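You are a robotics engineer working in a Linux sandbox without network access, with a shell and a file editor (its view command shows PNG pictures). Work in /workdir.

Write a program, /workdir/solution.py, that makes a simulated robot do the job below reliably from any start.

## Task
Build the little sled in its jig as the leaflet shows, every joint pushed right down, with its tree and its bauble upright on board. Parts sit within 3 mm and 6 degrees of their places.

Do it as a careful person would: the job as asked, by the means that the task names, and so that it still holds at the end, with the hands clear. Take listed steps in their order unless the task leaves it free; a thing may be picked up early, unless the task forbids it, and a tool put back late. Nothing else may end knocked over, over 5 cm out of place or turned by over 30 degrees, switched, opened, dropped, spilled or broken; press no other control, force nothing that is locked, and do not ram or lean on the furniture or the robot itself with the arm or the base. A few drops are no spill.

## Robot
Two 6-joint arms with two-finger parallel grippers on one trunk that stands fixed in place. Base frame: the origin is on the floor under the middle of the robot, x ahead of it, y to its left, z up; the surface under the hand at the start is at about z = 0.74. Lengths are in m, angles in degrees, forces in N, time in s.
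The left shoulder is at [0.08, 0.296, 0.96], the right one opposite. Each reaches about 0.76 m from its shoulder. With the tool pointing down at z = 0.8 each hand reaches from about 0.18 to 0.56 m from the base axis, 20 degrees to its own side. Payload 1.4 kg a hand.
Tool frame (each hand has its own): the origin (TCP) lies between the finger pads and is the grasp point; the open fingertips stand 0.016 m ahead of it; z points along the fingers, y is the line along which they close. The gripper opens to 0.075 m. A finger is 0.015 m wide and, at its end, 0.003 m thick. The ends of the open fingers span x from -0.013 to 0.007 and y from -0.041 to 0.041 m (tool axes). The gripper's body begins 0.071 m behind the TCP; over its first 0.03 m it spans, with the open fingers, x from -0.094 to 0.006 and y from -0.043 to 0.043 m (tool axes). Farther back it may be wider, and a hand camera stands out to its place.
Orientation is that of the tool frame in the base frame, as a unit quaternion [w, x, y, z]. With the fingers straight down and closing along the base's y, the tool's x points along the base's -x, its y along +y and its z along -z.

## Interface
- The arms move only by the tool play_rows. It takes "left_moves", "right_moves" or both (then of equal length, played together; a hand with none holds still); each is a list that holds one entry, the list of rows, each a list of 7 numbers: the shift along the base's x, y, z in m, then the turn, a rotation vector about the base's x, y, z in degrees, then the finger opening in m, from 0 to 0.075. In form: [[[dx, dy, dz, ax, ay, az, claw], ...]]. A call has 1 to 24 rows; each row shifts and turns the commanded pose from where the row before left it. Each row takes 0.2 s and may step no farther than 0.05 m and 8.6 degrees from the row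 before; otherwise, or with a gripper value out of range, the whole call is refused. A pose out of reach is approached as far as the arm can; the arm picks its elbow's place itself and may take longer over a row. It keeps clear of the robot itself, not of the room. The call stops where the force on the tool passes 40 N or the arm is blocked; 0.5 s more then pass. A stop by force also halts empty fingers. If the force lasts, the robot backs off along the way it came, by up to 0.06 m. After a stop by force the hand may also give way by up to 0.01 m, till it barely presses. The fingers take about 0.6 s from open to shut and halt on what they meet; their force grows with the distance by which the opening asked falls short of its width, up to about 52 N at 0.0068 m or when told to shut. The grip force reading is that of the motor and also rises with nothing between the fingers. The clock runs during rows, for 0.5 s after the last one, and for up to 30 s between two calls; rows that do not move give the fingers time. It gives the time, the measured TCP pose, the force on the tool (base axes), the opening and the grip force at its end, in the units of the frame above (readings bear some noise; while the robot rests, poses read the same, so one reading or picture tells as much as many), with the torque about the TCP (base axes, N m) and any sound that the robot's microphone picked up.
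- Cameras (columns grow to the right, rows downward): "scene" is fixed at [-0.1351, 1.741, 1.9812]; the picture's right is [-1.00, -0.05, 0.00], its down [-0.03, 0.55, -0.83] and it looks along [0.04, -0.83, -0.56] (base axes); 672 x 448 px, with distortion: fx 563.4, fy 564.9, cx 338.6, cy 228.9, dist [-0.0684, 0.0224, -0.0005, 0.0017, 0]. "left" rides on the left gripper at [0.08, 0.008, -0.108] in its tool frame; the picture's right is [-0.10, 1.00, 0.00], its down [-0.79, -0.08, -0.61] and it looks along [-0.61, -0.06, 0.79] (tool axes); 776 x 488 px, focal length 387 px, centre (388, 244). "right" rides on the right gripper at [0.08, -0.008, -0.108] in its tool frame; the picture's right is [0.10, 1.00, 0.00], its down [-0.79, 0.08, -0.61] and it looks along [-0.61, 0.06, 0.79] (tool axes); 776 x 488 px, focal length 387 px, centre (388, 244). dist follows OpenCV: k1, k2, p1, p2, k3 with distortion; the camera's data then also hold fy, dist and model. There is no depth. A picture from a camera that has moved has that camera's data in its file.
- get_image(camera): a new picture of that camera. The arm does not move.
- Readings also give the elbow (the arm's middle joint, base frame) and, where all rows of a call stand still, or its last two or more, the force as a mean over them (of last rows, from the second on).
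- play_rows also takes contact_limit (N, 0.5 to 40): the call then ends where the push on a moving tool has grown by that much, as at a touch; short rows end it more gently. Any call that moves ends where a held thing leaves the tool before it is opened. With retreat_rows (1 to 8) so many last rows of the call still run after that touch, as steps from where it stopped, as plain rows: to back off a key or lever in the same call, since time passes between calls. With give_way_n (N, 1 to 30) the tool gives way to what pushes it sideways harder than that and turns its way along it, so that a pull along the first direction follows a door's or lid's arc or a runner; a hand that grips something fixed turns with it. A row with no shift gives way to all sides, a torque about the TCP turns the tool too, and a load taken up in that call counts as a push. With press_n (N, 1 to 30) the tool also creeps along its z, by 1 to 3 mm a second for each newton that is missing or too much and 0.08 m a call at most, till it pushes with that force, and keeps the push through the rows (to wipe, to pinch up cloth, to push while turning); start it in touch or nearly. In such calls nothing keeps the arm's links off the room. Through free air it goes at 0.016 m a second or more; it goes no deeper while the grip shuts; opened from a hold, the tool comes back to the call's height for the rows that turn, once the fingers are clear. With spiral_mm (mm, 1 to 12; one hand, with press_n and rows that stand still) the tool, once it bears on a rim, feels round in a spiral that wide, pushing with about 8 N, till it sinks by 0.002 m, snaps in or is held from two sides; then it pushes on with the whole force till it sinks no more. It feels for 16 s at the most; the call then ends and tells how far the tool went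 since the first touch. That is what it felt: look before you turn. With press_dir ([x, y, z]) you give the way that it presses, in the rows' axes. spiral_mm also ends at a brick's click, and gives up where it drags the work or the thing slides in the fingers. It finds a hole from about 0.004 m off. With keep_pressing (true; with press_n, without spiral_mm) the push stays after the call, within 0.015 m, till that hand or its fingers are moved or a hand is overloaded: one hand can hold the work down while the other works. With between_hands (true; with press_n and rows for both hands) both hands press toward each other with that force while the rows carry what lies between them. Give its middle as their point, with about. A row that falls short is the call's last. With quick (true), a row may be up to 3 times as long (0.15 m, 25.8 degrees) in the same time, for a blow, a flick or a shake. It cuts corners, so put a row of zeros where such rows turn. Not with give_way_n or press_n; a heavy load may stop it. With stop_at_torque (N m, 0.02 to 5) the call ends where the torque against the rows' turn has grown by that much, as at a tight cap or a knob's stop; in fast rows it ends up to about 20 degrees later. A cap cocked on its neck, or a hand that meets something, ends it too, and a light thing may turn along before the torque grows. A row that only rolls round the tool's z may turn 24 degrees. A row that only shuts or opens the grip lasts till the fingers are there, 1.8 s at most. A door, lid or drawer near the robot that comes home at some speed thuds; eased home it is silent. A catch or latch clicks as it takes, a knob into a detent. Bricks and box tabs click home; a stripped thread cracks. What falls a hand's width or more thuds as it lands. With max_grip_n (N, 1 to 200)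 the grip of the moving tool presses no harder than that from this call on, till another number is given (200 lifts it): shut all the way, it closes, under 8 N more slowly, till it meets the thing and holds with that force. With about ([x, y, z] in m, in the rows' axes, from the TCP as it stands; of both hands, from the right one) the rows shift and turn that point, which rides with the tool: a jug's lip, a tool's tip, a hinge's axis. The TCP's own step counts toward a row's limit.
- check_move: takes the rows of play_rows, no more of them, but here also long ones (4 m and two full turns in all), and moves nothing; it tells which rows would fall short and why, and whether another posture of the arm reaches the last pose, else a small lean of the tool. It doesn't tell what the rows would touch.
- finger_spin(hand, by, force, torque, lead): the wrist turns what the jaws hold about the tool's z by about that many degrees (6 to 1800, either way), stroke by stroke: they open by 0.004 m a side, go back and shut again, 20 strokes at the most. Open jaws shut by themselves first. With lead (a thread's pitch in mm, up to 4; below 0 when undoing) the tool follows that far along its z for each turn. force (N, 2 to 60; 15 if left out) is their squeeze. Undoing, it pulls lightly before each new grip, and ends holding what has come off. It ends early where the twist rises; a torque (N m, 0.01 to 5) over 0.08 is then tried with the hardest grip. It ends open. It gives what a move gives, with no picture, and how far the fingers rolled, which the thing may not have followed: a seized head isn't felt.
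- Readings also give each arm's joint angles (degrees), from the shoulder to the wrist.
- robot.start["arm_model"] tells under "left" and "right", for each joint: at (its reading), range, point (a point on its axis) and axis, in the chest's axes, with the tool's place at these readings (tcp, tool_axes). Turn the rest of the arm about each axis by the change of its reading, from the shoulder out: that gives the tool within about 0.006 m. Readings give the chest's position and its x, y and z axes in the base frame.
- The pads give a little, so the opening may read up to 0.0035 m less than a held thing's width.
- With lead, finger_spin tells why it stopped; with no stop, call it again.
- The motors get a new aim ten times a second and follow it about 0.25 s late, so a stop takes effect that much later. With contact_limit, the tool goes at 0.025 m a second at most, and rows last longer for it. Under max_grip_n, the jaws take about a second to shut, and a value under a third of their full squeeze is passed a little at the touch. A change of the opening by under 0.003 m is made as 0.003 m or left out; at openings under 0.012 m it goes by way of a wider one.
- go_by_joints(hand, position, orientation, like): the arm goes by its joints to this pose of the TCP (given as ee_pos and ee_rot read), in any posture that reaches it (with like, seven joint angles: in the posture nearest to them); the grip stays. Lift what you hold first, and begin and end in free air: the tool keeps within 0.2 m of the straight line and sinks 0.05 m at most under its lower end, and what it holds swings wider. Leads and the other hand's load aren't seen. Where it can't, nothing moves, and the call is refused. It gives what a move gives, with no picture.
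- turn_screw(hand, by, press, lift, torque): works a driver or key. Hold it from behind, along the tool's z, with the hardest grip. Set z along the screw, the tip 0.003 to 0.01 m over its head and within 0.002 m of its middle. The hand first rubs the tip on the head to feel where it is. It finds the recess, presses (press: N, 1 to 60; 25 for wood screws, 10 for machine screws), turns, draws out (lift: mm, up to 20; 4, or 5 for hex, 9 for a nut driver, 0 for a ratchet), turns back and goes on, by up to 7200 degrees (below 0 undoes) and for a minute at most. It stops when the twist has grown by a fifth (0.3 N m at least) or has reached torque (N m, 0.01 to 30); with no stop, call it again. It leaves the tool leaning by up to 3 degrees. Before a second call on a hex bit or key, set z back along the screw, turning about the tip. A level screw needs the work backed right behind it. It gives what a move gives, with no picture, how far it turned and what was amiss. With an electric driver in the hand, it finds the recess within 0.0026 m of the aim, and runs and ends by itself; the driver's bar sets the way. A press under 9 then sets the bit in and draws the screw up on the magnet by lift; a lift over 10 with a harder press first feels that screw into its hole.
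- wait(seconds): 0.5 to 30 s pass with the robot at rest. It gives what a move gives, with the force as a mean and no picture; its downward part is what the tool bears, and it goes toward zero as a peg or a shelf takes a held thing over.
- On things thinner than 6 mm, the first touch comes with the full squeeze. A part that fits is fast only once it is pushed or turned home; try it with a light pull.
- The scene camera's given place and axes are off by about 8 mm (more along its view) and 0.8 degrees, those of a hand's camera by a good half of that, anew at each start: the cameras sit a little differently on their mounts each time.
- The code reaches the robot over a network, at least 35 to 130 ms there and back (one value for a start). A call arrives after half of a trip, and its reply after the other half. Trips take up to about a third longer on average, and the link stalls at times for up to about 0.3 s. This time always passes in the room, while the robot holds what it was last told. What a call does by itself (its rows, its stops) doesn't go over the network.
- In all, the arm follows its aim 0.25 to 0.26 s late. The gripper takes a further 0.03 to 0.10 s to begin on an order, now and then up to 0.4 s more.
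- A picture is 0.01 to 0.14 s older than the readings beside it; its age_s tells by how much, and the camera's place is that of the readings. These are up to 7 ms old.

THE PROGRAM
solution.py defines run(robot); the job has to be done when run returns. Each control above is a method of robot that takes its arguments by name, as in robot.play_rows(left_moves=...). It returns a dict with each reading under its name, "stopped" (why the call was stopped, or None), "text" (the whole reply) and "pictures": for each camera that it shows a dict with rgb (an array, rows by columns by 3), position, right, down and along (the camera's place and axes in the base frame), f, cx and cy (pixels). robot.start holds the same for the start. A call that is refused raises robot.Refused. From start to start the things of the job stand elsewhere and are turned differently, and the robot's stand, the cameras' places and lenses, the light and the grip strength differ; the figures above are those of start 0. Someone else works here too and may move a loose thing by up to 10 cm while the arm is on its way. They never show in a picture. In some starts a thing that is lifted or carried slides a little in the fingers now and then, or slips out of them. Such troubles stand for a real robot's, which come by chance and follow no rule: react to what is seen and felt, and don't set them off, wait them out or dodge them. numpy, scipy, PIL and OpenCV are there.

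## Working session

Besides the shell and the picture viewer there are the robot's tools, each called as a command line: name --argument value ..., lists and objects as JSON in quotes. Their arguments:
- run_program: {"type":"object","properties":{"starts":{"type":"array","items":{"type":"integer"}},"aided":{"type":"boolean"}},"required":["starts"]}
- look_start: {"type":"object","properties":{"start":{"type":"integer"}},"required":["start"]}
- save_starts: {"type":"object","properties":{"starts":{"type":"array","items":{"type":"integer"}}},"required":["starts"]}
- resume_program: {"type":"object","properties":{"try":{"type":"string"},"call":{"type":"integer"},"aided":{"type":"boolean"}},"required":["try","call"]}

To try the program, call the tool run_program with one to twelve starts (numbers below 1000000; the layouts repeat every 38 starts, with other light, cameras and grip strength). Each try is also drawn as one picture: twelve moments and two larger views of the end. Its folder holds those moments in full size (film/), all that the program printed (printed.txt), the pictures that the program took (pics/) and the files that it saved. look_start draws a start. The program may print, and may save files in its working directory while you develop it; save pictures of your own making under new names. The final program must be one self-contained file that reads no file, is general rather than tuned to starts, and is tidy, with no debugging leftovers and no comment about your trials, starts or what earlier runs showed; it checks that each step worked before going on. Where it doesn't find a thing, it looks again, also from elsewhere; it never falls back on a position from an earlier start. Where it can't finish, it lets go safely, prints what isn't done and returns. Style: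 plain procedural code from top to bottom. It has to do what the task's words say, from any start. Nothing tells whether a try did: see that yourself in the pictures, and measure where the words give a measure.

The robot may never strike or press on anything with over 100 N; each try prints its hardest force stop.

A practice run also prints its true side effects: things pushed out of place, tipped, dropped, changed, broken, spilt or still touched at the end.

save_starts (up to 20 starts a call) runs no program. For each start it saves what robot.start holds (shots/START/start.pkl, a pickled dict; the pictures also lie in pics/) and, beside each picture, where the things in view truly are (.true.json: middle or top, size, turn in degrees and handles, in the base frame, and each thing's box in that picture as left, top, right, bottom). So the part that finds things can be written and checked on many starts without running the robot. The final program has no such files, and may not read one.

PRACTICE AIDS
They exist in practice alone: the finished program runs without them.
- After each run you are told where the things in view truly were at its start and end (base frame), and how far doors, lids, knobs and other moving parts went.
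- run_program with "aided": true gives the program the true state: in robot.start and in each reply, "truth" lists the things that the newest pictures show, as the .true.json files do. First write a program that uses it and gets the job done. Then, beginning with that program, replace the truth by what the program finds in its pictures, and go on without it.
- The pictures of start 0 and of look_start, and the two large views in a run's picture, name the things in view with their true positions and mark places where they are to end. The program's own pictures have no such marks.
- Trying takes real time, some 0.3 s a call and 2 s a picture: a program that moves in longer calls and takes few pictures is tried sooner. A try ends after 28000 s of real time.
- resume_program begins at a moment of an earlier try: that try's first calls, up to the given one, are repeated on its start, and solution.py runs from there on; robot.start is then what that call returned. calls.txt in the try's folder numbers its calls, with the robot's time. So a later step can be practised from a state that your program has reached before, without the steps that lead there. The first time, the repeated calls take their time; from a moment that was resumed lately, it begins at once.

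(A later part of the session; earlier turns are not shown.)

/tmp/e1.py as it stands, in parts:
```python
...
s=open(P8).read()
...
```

run_program --starts '[2000,2001,2002,2003,2004,2005]'

```text
start 2000: the program ran to its end; ended at 1015 s after 830 calls; force stops 1, the hardest at 40 N; side effects: none; picture: runs/085_start2000/film.png
truly, at the start (base frame, m): sled runner middle [0.47, 0.247, 0.778], turned -91.0 degrees; sled runner middle [0.469, 0.202, 0.778], turned -91.0 degrees; cross bearer middle [0.286, 0.205, 0.756], turned 55.0 degrees; cross bearer middle [0.288, 0.31, 0.756], turned 33.0 degrees; backrest middle [0.547, 0.327, 0.784], turned -91.0 degrees; narrow slat middle [0.356, -0.089, 0.756], turned -88.0 degrees; narrow slat middle [0.361, -0.209, 0.756], turned -88.0 degrees; wide slat middle [0.359, -0.149, 0.756], turned -88.0 degrees; tow bar middle [0.602, 0.097, 0.748], turned 87.0 degrees; small bauble middle [0.611, -0.02, 0.772], turned 104.0 degrees; mini yarn tree middle [0.655, -0.197, 0.777], turned -66.0 degrees; green mailer left front ear middle [0.305, -0.463, 0.741], turned to -0.0 degrees (shut 90.0, open 0.0); green mailer left wall top middle [0.375, -0.41, 0.741], turned to -0.0 degrees (shut 90.0, open 0.0); green mailer left outer wall middle [0.375, -0.445, 0.741], turned to -0.0 degrees (shut 90.0, open 0.0); green mailer left inner wall middle [0.375, -0.376, 0.741], turned to -0.0 degrees (shut 90.0, open 0.0); green mailer front wall middle [0.303, -0.58, 0.741], turned to -0.0 degrees (shut 90.0, open 0.0)
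truly, at the end (base frame, m): sled runner middle [0.456, 0.12, 0.782], turned -90.0 degrees; sled runner middle [0.456, 0.04, 0.782], turned -90.0 degrees; cross bearer middle [0.521, 0.08, 0.794], turned -90.0 degrees; cross bearer middle [0.416, 0.08, 0.794], turned -90.0 degrees; backrest middle [0.558, 0.08, 0.818], turned -90.0 degrees; narrow slat middle [0.469, 0.038, 0.803], turned -90.0 degrees; narrow slat middle [0.469, 0.122, 0.804], turned -90.0 degrees; wide slat middle [0.469, 0.08, 0.803], turned -90.0 degrees; tow bar middle [0.354, 0.081, 0.805], turned -90.0 degrees; small bauble middle [0.488, 0.08, 0.836], turned 96.0 degrees; mini yarn tree middle [0.442, 0.079, 0.834], turned -36.0 degrees; green mailer left front ear middle [0.305, -0.463, 0.741], turned to -0.0 degrees (shut 90.0, open 0.0); green mailer left wall top middle [0.375, -0.41, 0.741], turned to -0.0 degrees (shut 90.0, open 0.0); green mailer left outer wall middle [0.375, -0.445, 0.741], turned to -0.0 degrees (shut 90.0, open 0.0); green mailer left inner wall middle [0.375, -0.376, 0.741], turned to -0.0 degrees (shut 90.0, open 0.0); green mailer left back ear middle [0.445, -0.463, 0.741], turned to 0.0 degrees (shut 90.0, open 0.0)
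truly, parts that move: green mailer left front ear turns from 90 (shut) to 0 (open) degrees: -0 at the start, -0 to -0 on the way, -0 at the end; green mailer left wall top turns from 90 (shut) to 0 (open) degrees: -0 at the start, -0 to -0 on the way, -0 at the end; green mailer left outer wall turns from 90 (shut) to 0 (open) degrees: -0 at the start, -0 to -0 on the way, -0 at the end; green mailer left inner wall turns from 90 (shut) to 0 (open) degrees: -0 at the start, -0 to -0 on the way, -0 at the end; green mailer front wall turns from 90 (shut) to 0 (open) degrees: -0 at the start, -0 to -0 on the way, -0 at the end; green mailer left back ear turns from 90 (shut) to 0 (open) degrees: 0 at the start, 0 to 0 on the way, 0 at the end; green mailer left lid wing turns from 90 (shut) to 0 (open) degrees: 0 at the start, 0 to 0 on the way, 0 at the end; green mailer back wall turns from 90 (shut) to 0 (open) degrees: -0 at the start, -0 to -0 on the way, -0 at the end
The sled is built.

start 2001: the program ran to its end; ended at 1101 s after 827 calls; force stops 0; side effects: none; picture: runs/085_start2001/film.png
truly, at the start (base frame, m): sled runner middle [0.413, 0.277, 0.778], turned -86.0 degrees; sled runner middle [0.416, 0.232, 0.778], turned -86.0 degrees; cross bearer middle [0.234, 0.221, 0.756], turned 76.0 degrees; cross bearer middle [0.32, 0.474, 0.756], turned 25.0 degrees; backrest middle [0.482, 0.364, 0.784], turned -86.0 degrees; narrow slat middle [0.309, -0.026, 0.756], turned -91.0 degrees; narrow slat middle [0.306, -0.146, 0.756], turned -91.0 degrees; wide slat middle [0.308, -0.086, 0.756], turned -91.0 degrees; tow bar middle [0.553, -0.019, 0.748], turned -77.0 degrees; small bauble middle [0.602, 0.007, 0.761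], turned -105.0 degrees; mini yarn tree middle [0.543, -0.101, 0.75], turned 86.0 degrees; slat rest middle [0.308, -0.086, 0.746], turned -91.0 degrees; slotted rack middle [0.42, 0.318, 0.745], turned -86.0 degrees; ornament rack middle [0.461, -0.037, 0.748], turned -104.0 degrees; green mailer left inner wall middle [0.325, -0.326, 0.741], turned to -0.0 degrees (shut 90.0, open 0.0); clear dome middle [0.337, 0.63, 0.777], turned -90.0 degrees
truly, at the end (base frame, m): sled runner middle [0.407, 0.17, 0.782], turned -90.0 degrees; sled runner middle [0.407, 0.09, 0.782], turned -90.0 degrees; cross bearer middle [0.472, 0.13, 0.794], turned 90.0 degrees; cross bearer middle [0.367, 0.13, 0.794], turned -90.0 degrees; backrest middle [0.508, 0.129, 0.819], turned -90.0 degrees; narrow slat middle [0.42, 0.088, 0.803], turned -90.0 degrees; narrow slat middle [0.42, 0.172, 0.803], turned -90.0 degrees; wide slat middle [0.42, 0.129, 0.803], turned -90.0 degrees; tow bar middle [0.304, 0.128, 0.805], turned -90.0 degrees; small bauble middle [0.439, 0.13, 0.835], turned -112.0 degrees; mini yarn tree middle [0.392, 0.129, 0.833], turned 76.0 degrees; green mailer left outer wall middle [0.325, -0.395, 0.741], turned to -0.0 degrees (shut 90.0, open 0.0); green mailer left front ear middle [0.255, -0.413, 0.741], turned to -0.0 degrees (shut 90.0, open 0.0); green mailer left wall top middle [0.325, -0.36, 0.741], turned to -0.0 degrees (shut 90.0, open 0.0); green mailer left back ear middle [0.395, -0.413, 0.741], turned to 0.0 degrees (shut 90.0, open 0.0); green mailer left inner wall middle [0.325, -0.326, 0.741], turned to -0.0 degrees (shut 90.0, open 0.0)
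truly, parts that move: green mailer left inner wall turns from 90 (shut) to 0 (open) degrees: -0 at the start, -0 to -0 on the way, -0 at the end; green mailer left outer wall turns from 90 (shut) to 0 (open) degrees: -0 at the start, -0 to -0 on the way, -0 at the end; green mailer left wall top turns from 90 (shut) to 0 (open) degrees: -0 at the start, -0 to -0 on the way, -0 at the end; green mailer left back ear turns from 90 (shut) to 0 (open) degrees: 0 at the start, 0 to 0 on the way, 0 at the end; green mailer left front ear turns from 90 (shut) to 0 (open) degrees: -0 at the start, -0 to -0 on the way, -0 at the end; green mailer left lid wing turns from 90 (shut) to 0 (open) degrees: 0 at the start, 0 to 0 on the way, 0 at the end; green mailer back wall turns from 90 (shut) to 0 (open) degrees: -0 at the start, -0 to -0 on the way, -0 at the end
The sled is built.

start 2002: the program ran to its end; ended at 1043 s after 930 calls; force stops 0; side effects: none; picture: runs/085_start2002/film.png
truly, at the start (base frame, m): sled runner middle [0.416, 0.327, 0.778], turned -83.0 degrees; sled runner middle [0.422, 0.282, 0.778], turned -83.0 degrees; cross bearer middle [0.332, 0.399, 0.76], turned -83.0 degrees; cross bearer middle [0.602, 0.285, 0.756], turned 90.0 degrees; backrest middle [0.481, 0.417, 0.784], turned -83.0 degrees; narrow slat middle [0.332, 0.055, 0.756], turned -85.0 degrees; narrow slat middle [0.342, -0.064, 0.756], turned -85.0 degrees; wide slat middle [0.337, -0.004, 0.756], turned -85.0 degrees; tow bar middle [0.616, -0.062, 0.748], turned -90.0 degrees; small bauble middle [0.596, 0.094, 0.757], turned -19.0 degrees; mini yarn tree middle [0.552, -0.118, 0.777], turned -44.0 degrees; green mailer left front ear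 middle [0.305, -0.363, 0.741], turned to -0.0 degrees (shut 90.0, open 0.0); slotted rack middle [0.422, 0.368, 0.745], turned -83.0 degrees; green mailer left outer wall middle [0.375, -0.345, 0.741], turned to -0.0 degrees (shut 90.0, open 0.0); green mailer front wall middle [0.303, -0.48, 0.741], turned to -0.0 degrees (shut 90.0, open 0.0); green mailer left wall top middle [0.375, -0.31, 0.741], turned to -0.0 degrees (shut 90.0, open 0.0)
truly, at the end (base frame, m): sled runner middle [0.457, 0.22, 0.782], turned -90.0 degrees; sled runner middle [0.457, 0.14, 0.782], turned -90.0 degrees; cross bearer middle [0.417, 0.18, 0.794], turned 90.0 degrees; cross bearer middle [0.522, 0.181, 0.794], turned -90.0 degrees; backrest middle [0.559, 0.18, 0.818], turned -90.0 degrees; narrow slat middle [0.47, 0.139, 0.803], turned -90.0 degrees; narrow slat middle [0.47, 0.222, 0.804], turned -90.0 degrees; wide slat middle [0.47, 0.181, 0.803], turned -90.0 degrees; tow bar middle [0.354, 0.18, 0.804], turned -90.0 degrees; small bauble middle [0.49, 0.181, 0.835], turned 116.0 degrees; mini yarn tree middle [0.442, 0.181, 0.834], turned -45.0 degrees; green mailer left front ear middle [0.305, -0.363, 0.741], turned to -0.0 degrees (shut 90.0, open 0.0); green mailer front wall middle [0.303, -0.48, 0.741], turned to -0.0 degrees (shut 90.0, open 0.0); green mailer middle [0.375, -0.48, 0.741], turned -90.0 degrees; green mailer left outer wall middle [0.375, -0.345, 0.741], turned to -0.0 degrees (shut 90.0, open 0.0); slotted rack middle [0.421, 0.368, 0.745], turned -83.0 degrees
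truly, parts that move: green mailer left front ear turns from 90 (shut) to 0 (open) degrees: -0 at the start, -0 to -0 on the way, -0 at the end; green mailer left outer wall turns from 90 (shut) to 0 (open) degrees: -0 at the start, -0 to -0 on the way, -0 at the end; green mailer front wall turns from 90 (shut) to 0 (open) degrees: -0 at the start, -0 to -0 on the way, -0 at the end; green mailer left wall top turns from 90 (shut) to 0 (open) degrees: -0 at the start, -0 to -0 on the way, -0 at the end; green mailer left back ear turns from 90 (shut) to 0 (open) degrees: 0 at the start, 0 to 0 on the way, 0 at the end; green mailer left lid wing turns from 90 (shut) to 0 (open) degrees: 0 at the start, 0 to 0 on the way, 0 at the end; green mailer left inner wall turns from 90 (shut) to 0 (open) degrees: -0 at the start, -0 to -0 on the way, -0 at the end
The sled is built.

start 2003: the program ran to its end; ended at 899 s after 800 calls; force stops 0; side effects: none; picture: runs/085_start2003/film.png
truly, at the start (base frame, m): sled runner middle [0.388, 0.24, 0.778], turned -84.0 degrees; sled runner middle [0.393, 0.195, 0.778], turned -84.0 degrees; cross bearer middle [0.304, 0.313, 0.76], turned -84.0 degrees; cross bearer middle [0.374, 0.321, 0.76], turned -84.0 degrees; backrest middle [0.454, 0.33, 0.784], turned -84.0 degrees; narrow slat middle [0.301, -0.05, 0.756], turned -82.0 degrees; narrow slat middle [0.318, -0.169, 0.756], turned -82.0 degrees; wide slat middle [0.309, -0.109, 0.756], turned -82.0 degrees; tow bar middle [0.563, 0.003, 0.748], turned 65.0 degrees; small bauble middle [0.564, -0.104, 0.772], turned -6.0 degrees; mini yarn tree middle [0.524, -0.166, 0.777], turned -106.0 degrees; green mailer left wall top middle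 [0.325, -0.41, 0.741], turned to -0.0 degrees (shut 90.0, open 0.0); green mailer left outer wall middle [0.325, -0.445, 0.741], turned to -0.0 degrees (shut 90.0, open 0.0); green mailer left inner wall middle [0.325, -0.376, 0.741], turned to -0.0 degrees (shut 90.0, open 0.0); green mailer left front ear middle [0.255, -0.463, 0.741], turned to -0.0 degrees (shut 90.0, open 0.0); slotted rack middle [0.394, 0.281, 0.745], turned -84.0 degrees
truly, at the end (base frame, m): sled runner middle [0.407, 0.12, 0.782], turned -90.0 degrees; sled runner middle [0.406, 0.04, 0.782], turned -90.0 degrees; cross bearer middle [0.367, 0.08, 0.794], turned -90.0 degrees; cross bearer middle [0.472, 0.08, 0.794], turned 90.0 degrees; backrest middle [0.509, 0.08, 0.818], turned -90.0 degrees; narrow slat middle [0.419, 0.038, 0.803], turned -90.0 degrees; narrow slat middle [0.42, 0.122, 0.804], turned 90.0 degrees; wide slat middle [0.42, 0.08, 0.803], turned -90.0 degrees; tow bar middle [0.304, 0.079, 0.804], turned 89.0 degrees; small bauble middle [0.44, 0.08, 0.835], turned 3.0 degrees; mini yarn tree middle [0.392, 0.08, 0.834], turned -55.0 degrees; green mailer left wall top middle [0.325, -0.41, 0.741], turned to -0.0 degrees (shut 90.0, open 0.0); green mailer left outer wall middle [0.325, -0.445, 0.741], turned to -0.0 degrees (shut 90.0, open 0.0); green mailer left inner wall middle [0.325, -0.376, 0.741], turned to -0.0 degrees (shut 90.0, open 0.0); green mailer left front ear middle [0.255, -0.463, 0.741], turned to -0.0 degrees (shut 90.0, open 0.0); green mailer left back ear middle [0.395, -0.463, 0.741], turned to 0.0 degrees (shut 90.0, open 0.0)
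truly, parts that move: green mailer left wall top turns from 90 (shut) to 0 (open) degrees: -0 at the start, -0 to -0 on the way, -0 at the end; green mailer left outer wall turns from 90 (shut) to 0 (open) degrees: -0 at the start, -0 to -0 on the way, -0 at the end; green mailer left inner wall turns from 90 (shut) to 0 (open) degrees: -0 at the start, -0 to -0 on the way, -0 at the end; green mailer left front ear turns from 90 (shut) to 0 (open) degrees: -0 at the start, -0 to -0 on the way, -0 at the end; green mailer left back ear turns from 90 (shut) to 0 (open) degrees: 0 at the start, 0 to 0 on the way, 0 at the end; green mailer left lid wing turns from 90 (shut) to 0 (open) degrees: 0 at the start, 0 to 0 on the way, 0 at the end; green mailer front wall turns from 90 (shut) to 0 (open) degrees: -0 at the start, -0 to -0 on the way, -0 at the end; green mailer back wall turns from 90 (shut) to 0 (open) degrees: -0 at the start, -0 to -0 on the way, -0 at the end
The sled is built.

start 2004: the program ran to its end; ended at 1079 s after 875 calls; force stops 0; side effects: none; picture: runs/085_start2004/film.png
truly, at the start (base frame, m): sled runner middle [0.437, 0.245, 0.778], turned -90.0 degrees; sled runner middle [0.437, 0.2, 0.778], turned -90.0 degrees; cross bearer middle [0.274, 0.326, 0.756], turned -113.0 degrees; cross bearer middle [0.494, 0.166, 0.756], turned -173.0 degrees; backrest middle [0.512, 0.327, 0.784], turned -90.0 degrees; narrow slat middle [0.36, -0.07, 0.756], turned -87.0 degrees; narrow slat middle [0.367, -0.19, 0.756], turned -87.0 degrees; wide slat middle [0.364, -0.13, 0.756], turned -87.0 degrees; tow bar middle [0.596, -0.048, 0.748], turned -173.0 degrees; small bauble middle [0.519, -0.075, 0.772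], turned 20.0 degrees; mini yarn tree middle [0.61, -0.103, 0.777], turned -74.0 degrees; green mailer left front ear middle [0.305, -0.463, 0.741], turned to -0.0 degrees (shut 90.0, open 0.0); slotted rack middle [0.447, 0.285, 0.745], turned -90.0 degrees; green mailer left wall top middle [0.375, -0.41, 0.741], turned to -0.0 degrees (shut 90.0, open 0.0); green mailer left outer wall middle [0.375, -0.445, 0.741], turned to -0.0 degrees (shut 90.0, open 0.0); green mailer left inner wall middle [0.375, -0.376, 0.741], turned to -0.0 degrees (shut 90.0, open 0.0)
truly, at the end (base frame, m): sled runner middle [0.457, 0.12, 0.782], turned -90.0 degrees; sled runner middle [0.457, 0.04, 0.782], turned -90.0 degrees; cross bearer middle [0.522, 0.08, 0.794], turned 90.0 degrees; cross bearer middle [0.417, 0.08, 0.794], turned 90.0 degrees; backrest middle [0.559, 0.08, 0.818], turned -90.0 degrees; narrow slat middle [0.47, 0.038, 0.804], turned -90.0 degrees; narrow slat middle [0.47, 0.122, 0.803], turned -90.0 degrees; wide slat middle [0.47, 0.08, 0.803], turned -90.0 degrees; tow bar middle [0.354, 0.079, 0.804], turned -90.0 degrees; small bauble middle [0.49, 0.08, 0.835], turned -118.0 degrees; mini yarn tree middle [0.442, 0.08, 0.834], turned -55.0 degrees; green mailer left front ear middle [0.305, -0.463, 0.741], turned to -0.0 degrees (shut 90.0, open 0.0); green mailer left wall top middle [0.375, -0.41, 0.741], turned to -0.0 degrees (shut 90.0, open 0.0); green mailer left outer wall middle [0.375, -0.445, 0.741], turned to -0.0 degrees (shut 90.0, open 0.0); green mailer left inner wall middle [0.375, -0.376, 0.741], turned to -0.0 degrees (shut 90.0, open 0.0); clear dome middle [0.387, 0.58, 0.777], turned -90.0 degrees
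truly, parts that move: green mailer left front ear turns from 90 (shut) to 0 (open) degrees: -0 at the start, -0 to -0 on the way, -0 at the end; green mailer left wall top turns from 90 (shut) to 0 (open) degrees: -0 at the start, -0 to -0 on the way, -0 at the end; green mailer left outer wall turns from 90 (shut) to 0 (open) degrees: -0 at the start, -0 to -0 on the way, -0 at the end; green mailer left inner wall turns from 90 (shut) to 0 (open) degrees: -0 at the start, -0 to -0 on the way, -0 at the end; green mailer front wall turns from 90 (shut) to 0 (open) degrees: -0 at the start, -0 to -0 on the way, -0 at the end; green mailer left back ear turns from 90 (shut) to 0 (open) degrees: 0 at the start, 0 to 0 on the way, 0 at the end; green mailer left lid wing turns from 90 (shut) to 0 (open) degrees: 0 at the start, 0 to 0 on the way, 0 at the end
The sled is built.

start 2005: the program ran to its end; ended at 1186 s after 976 calls; force stops 0; side effects: none; picture: runs/085_start2005/film.png
truly, at the start (base frame, m): sled runner middle [0.469, 0.351, 0.778], turned -90.0 degrees; sled runner middle [0.469, 0.306, 0.778], turned -90.0 degrees; cross bearer middle [0.395, 0.433, 0.76], turned -90.0 degrees; cross bearer middle [0.248, 0.445, 0.756], turned 137.0 degrees; backrest middle [0.545, 0.433, 0.784], turned -90.0 degrees; narrow slat middle [0.33, 0.025, 0.756], turned -85.0 degrees; narrow slat middle [0.341, -0.094, 0.756], turned -85.0 degrees; wide slat middle [0.336, -0.034, 0.756], turned -85.0 degrees; tow bar middle [0.548, 0.092, 0.748], turned -103.0 degrees; small bauble middle [0.544, -0.043, 0.772], turned -89.0 degrees; mini yarn tree middle [0.541, -0.113, 0.777], turned 173.0 degrees; slat rest middle [0.336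, -0.034, 0.746], turned -85.0 degrees; ornament rack middle [0.472, -0.02, 0.748], turned -90.0 degrees; slotted rack middle [0.48, 0.391, 0.745], turned -90.0 degrees; green mailer left inner wall middle [0.325, -0.276, 0.741], turned to -0.0 degrees (shut 90.0, open 0.0); green mailer left wall top middle [0.325, -0.31, 0.741], turned to -0.0 degrees (shut 90.0, open 0.0)
truly, at the end (base frame, m): sled runner middle [0.407, 0.22, 0.782], turned -90.0 degrees; sled runner middle [0.407, 0.14, 0.782], turned -90.0 degrees; cross bearer middle [0.472, 0.18, 0.794], turned 90.0 degrees; cross bearer middle [0.367, 0.18, 0.794], turned 90.0 degrees; backrest middle [0.509, 0.18, 0.818], turned -90.0 degrees; narrow slat middle [0.419, 0.138, 0.803], turned -90.0 degrees; narrow slat middle [0.419, 0.222, 0.803], turned -90.0 degrees; wide slat middle [0.419, 0.18, 0.803], turned -90.0 degrees; tow bar middle [0.304, 0.179, 0.805], turned 90.0 degrees; small bauble middle [0.439, 0.18, 0.835], turned -48.0 degrees; mini yarn tree middle [0.391, 0.18, 0.834], turned 173.0 degrees; green mailer middle [0.325, -0.48, 0.741], turned -90.0 degrees; green mailer left front ear middle [0.255, -0.363, 0.741], turned to -0.0 degrees (shut 90.0, open 0.0); green mailer left outer wall middle [0.325, -0.345, 0.741], turned to -0.0 degrees (shut 90.0, open 0.0); green mailer front wall middle [0.253, -0.48, 0.741], turned to -0.0 degrees (shut 90.0, open 0.0); green mailer left back ear middle [0.395, -0.363, 0.741], turned to 0.0 degrees (shut 90.0, open 0.0)
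truly, parts that move: green mailer left inner wall turns from 90 (shut) to 0 (open) degrees: -0 at the start, -0 to -0 on the way, -0 at the end; green mailer left wall top turns from 90 (shut) to 0 (open) degrees: -0 at the start, -0 to -0 on the way, -0 at the end; green mailer left front ear turns from 90 (shut) to 0 (open) degrees: -0 at the start, -0 to -0 on the way, -0 at the end; green mailer left outer wall turns from 90 (shut) to 0 (open) degrees: -0 at the start, -0 to -0 on the way, -0 at the end; green mailer front wall turns from 90 (shut) to 0 (open) degrees: -0 at the start, -0 to -0 on the way, -0 at the end; green mailer left back ear turns from 90 (shut) to 0 (open) degrees: 0 at the start, 0 to 0 on the way, 0 at the end; green mailer left lid wing turns from 90 (shut) to 0 (open) degrees: 0 at the start, 0 to 0 on the way, 0 at the end; green mailer back wall turns from 90 (shut) to 0 (open) degrees: -0 at the start, -0 to -0 on the way, -0 at the end
The sled is built.
```

```bash
cd /workdir && ls runs/085_start2000 runs/085_start2000/film && ls runs/085_start2000/pics | tail -6 && ls runs/085_start2000/pics | wc -l && grep -n -i "force\b.*stop\|stopped" runs/085_start2000/calls.txt | head; tail -5 runs/085_start2000/calls.txt | cut -c1-200; ls dev
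```

```text
runs/085_start2000:
calls.txt
film
film.png
pics
printed.txt
solution.py

runs/085_start2000/film:
00_0s.png
01_36s.png
02_87s.png
03_129s.png
04_179s.png
05_259s.png
06_329s.png
07_452s.png
08_628s.png
09_813s.png
10_903s.png
11_1015s.png
871_right.json
871_right.png
879_left.json
879_left.png
880_right.json
880_right.png
774
826 1004.1 s get_image
827 1004.3 s get_image
828 1008.3 s play_rows
829 1013.8 s play_rows
830 1014.6 s play_rows
aid.py
ba.py
ba1.pkl
ba2.pkl
ba3.pkl
cache.py
core0.py
ed.py
fr.py
fr2.py
fr3.py
jig0.npy
jig10.npy
jig13.npy
jig14.npy
jig19.npy
jig25.npy
jig3.npy
jig31.npy
jig34.npy
jig7.npy
kin.py
lay.py
layouts.py
lib0.py
load.py
m.py
n.py
pl.py
plan.py
plan1.py
shapes0.py
sheet.py
t1.py
t10.py
t11.py
t12.py
t13.py
t2.py
t20.py
t21.py
t22.py
t23.py
t24.py
t3.py
t30.py
t31.py
t32.py
t33.py
t34.py
t35.py
t36.py
t37.py
t4.py
t40.py
t41.py
t42.py
t43.py
t44.py
t45.py
t46.py
t5.py
t50.py
t51.py
t52.py
t53.py
t54.py
t6.py
t60.py
t61.py
t62.py
t63.py
t64.py
t65.py
t66.py
t67.py
t68.py
t7.py
t70.py
t71.py
t72.py
t73.py
t74.py
t75.py
t76.py
t77.py
t78.py
t79.py
t8.py
t80.py
t81.py
t82.py
t9.py
t90.py
t91.py
t92.py
t93.py
t94.py
t95.py
t96.py
t97.py
two.sh
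util.py
v.py
z.py
```

```bash
cd /workdir && cat > dev/ends.py <<'E'
import sys,glob,cv2,numpy as np
ims=[]
for d in sorted(glob.glob('/workdir/runs/%s_*'%sys.argv[1])):
    if len(sys.argv)>2 and d.split('start')[-1] not in sys.argv[2:]: continue
    row=[]
    for h in ('left','right'):
        f=sorted(glob.glob(d+'/pics/*_%s.png'%h),key=lambda p:int(p.split('/')[-1].split('_')[0]))[-1]
        im=cv2.imread(f)[::-1,::-1]
        im=np.ascontiguousarray(im[228:488,228:548]); im=np.clip(im*(130/im.mean())**0.7,0,255).astype('u1')
        cv2.putText(im,d.split('start')[-1],(4,16),0,0.55,(0,255,0),2); row.append(im)
    ims.append(np.hstack(row))
if len(ims)%2: ims.append(ims[0]*0)
M=np.vstack([np.hstack(ims[i:i+2]) for i in range(0,len(ims),2)])
cv2.imwrite('/tmp/ends.jpg',cv2.resize(M,None,fx=1.25,fy=1.25,interpolation=cv2.INTER_CUBIC),[1,92])
E
python3 dev/ends.py 085
```

```text
(no output)
```

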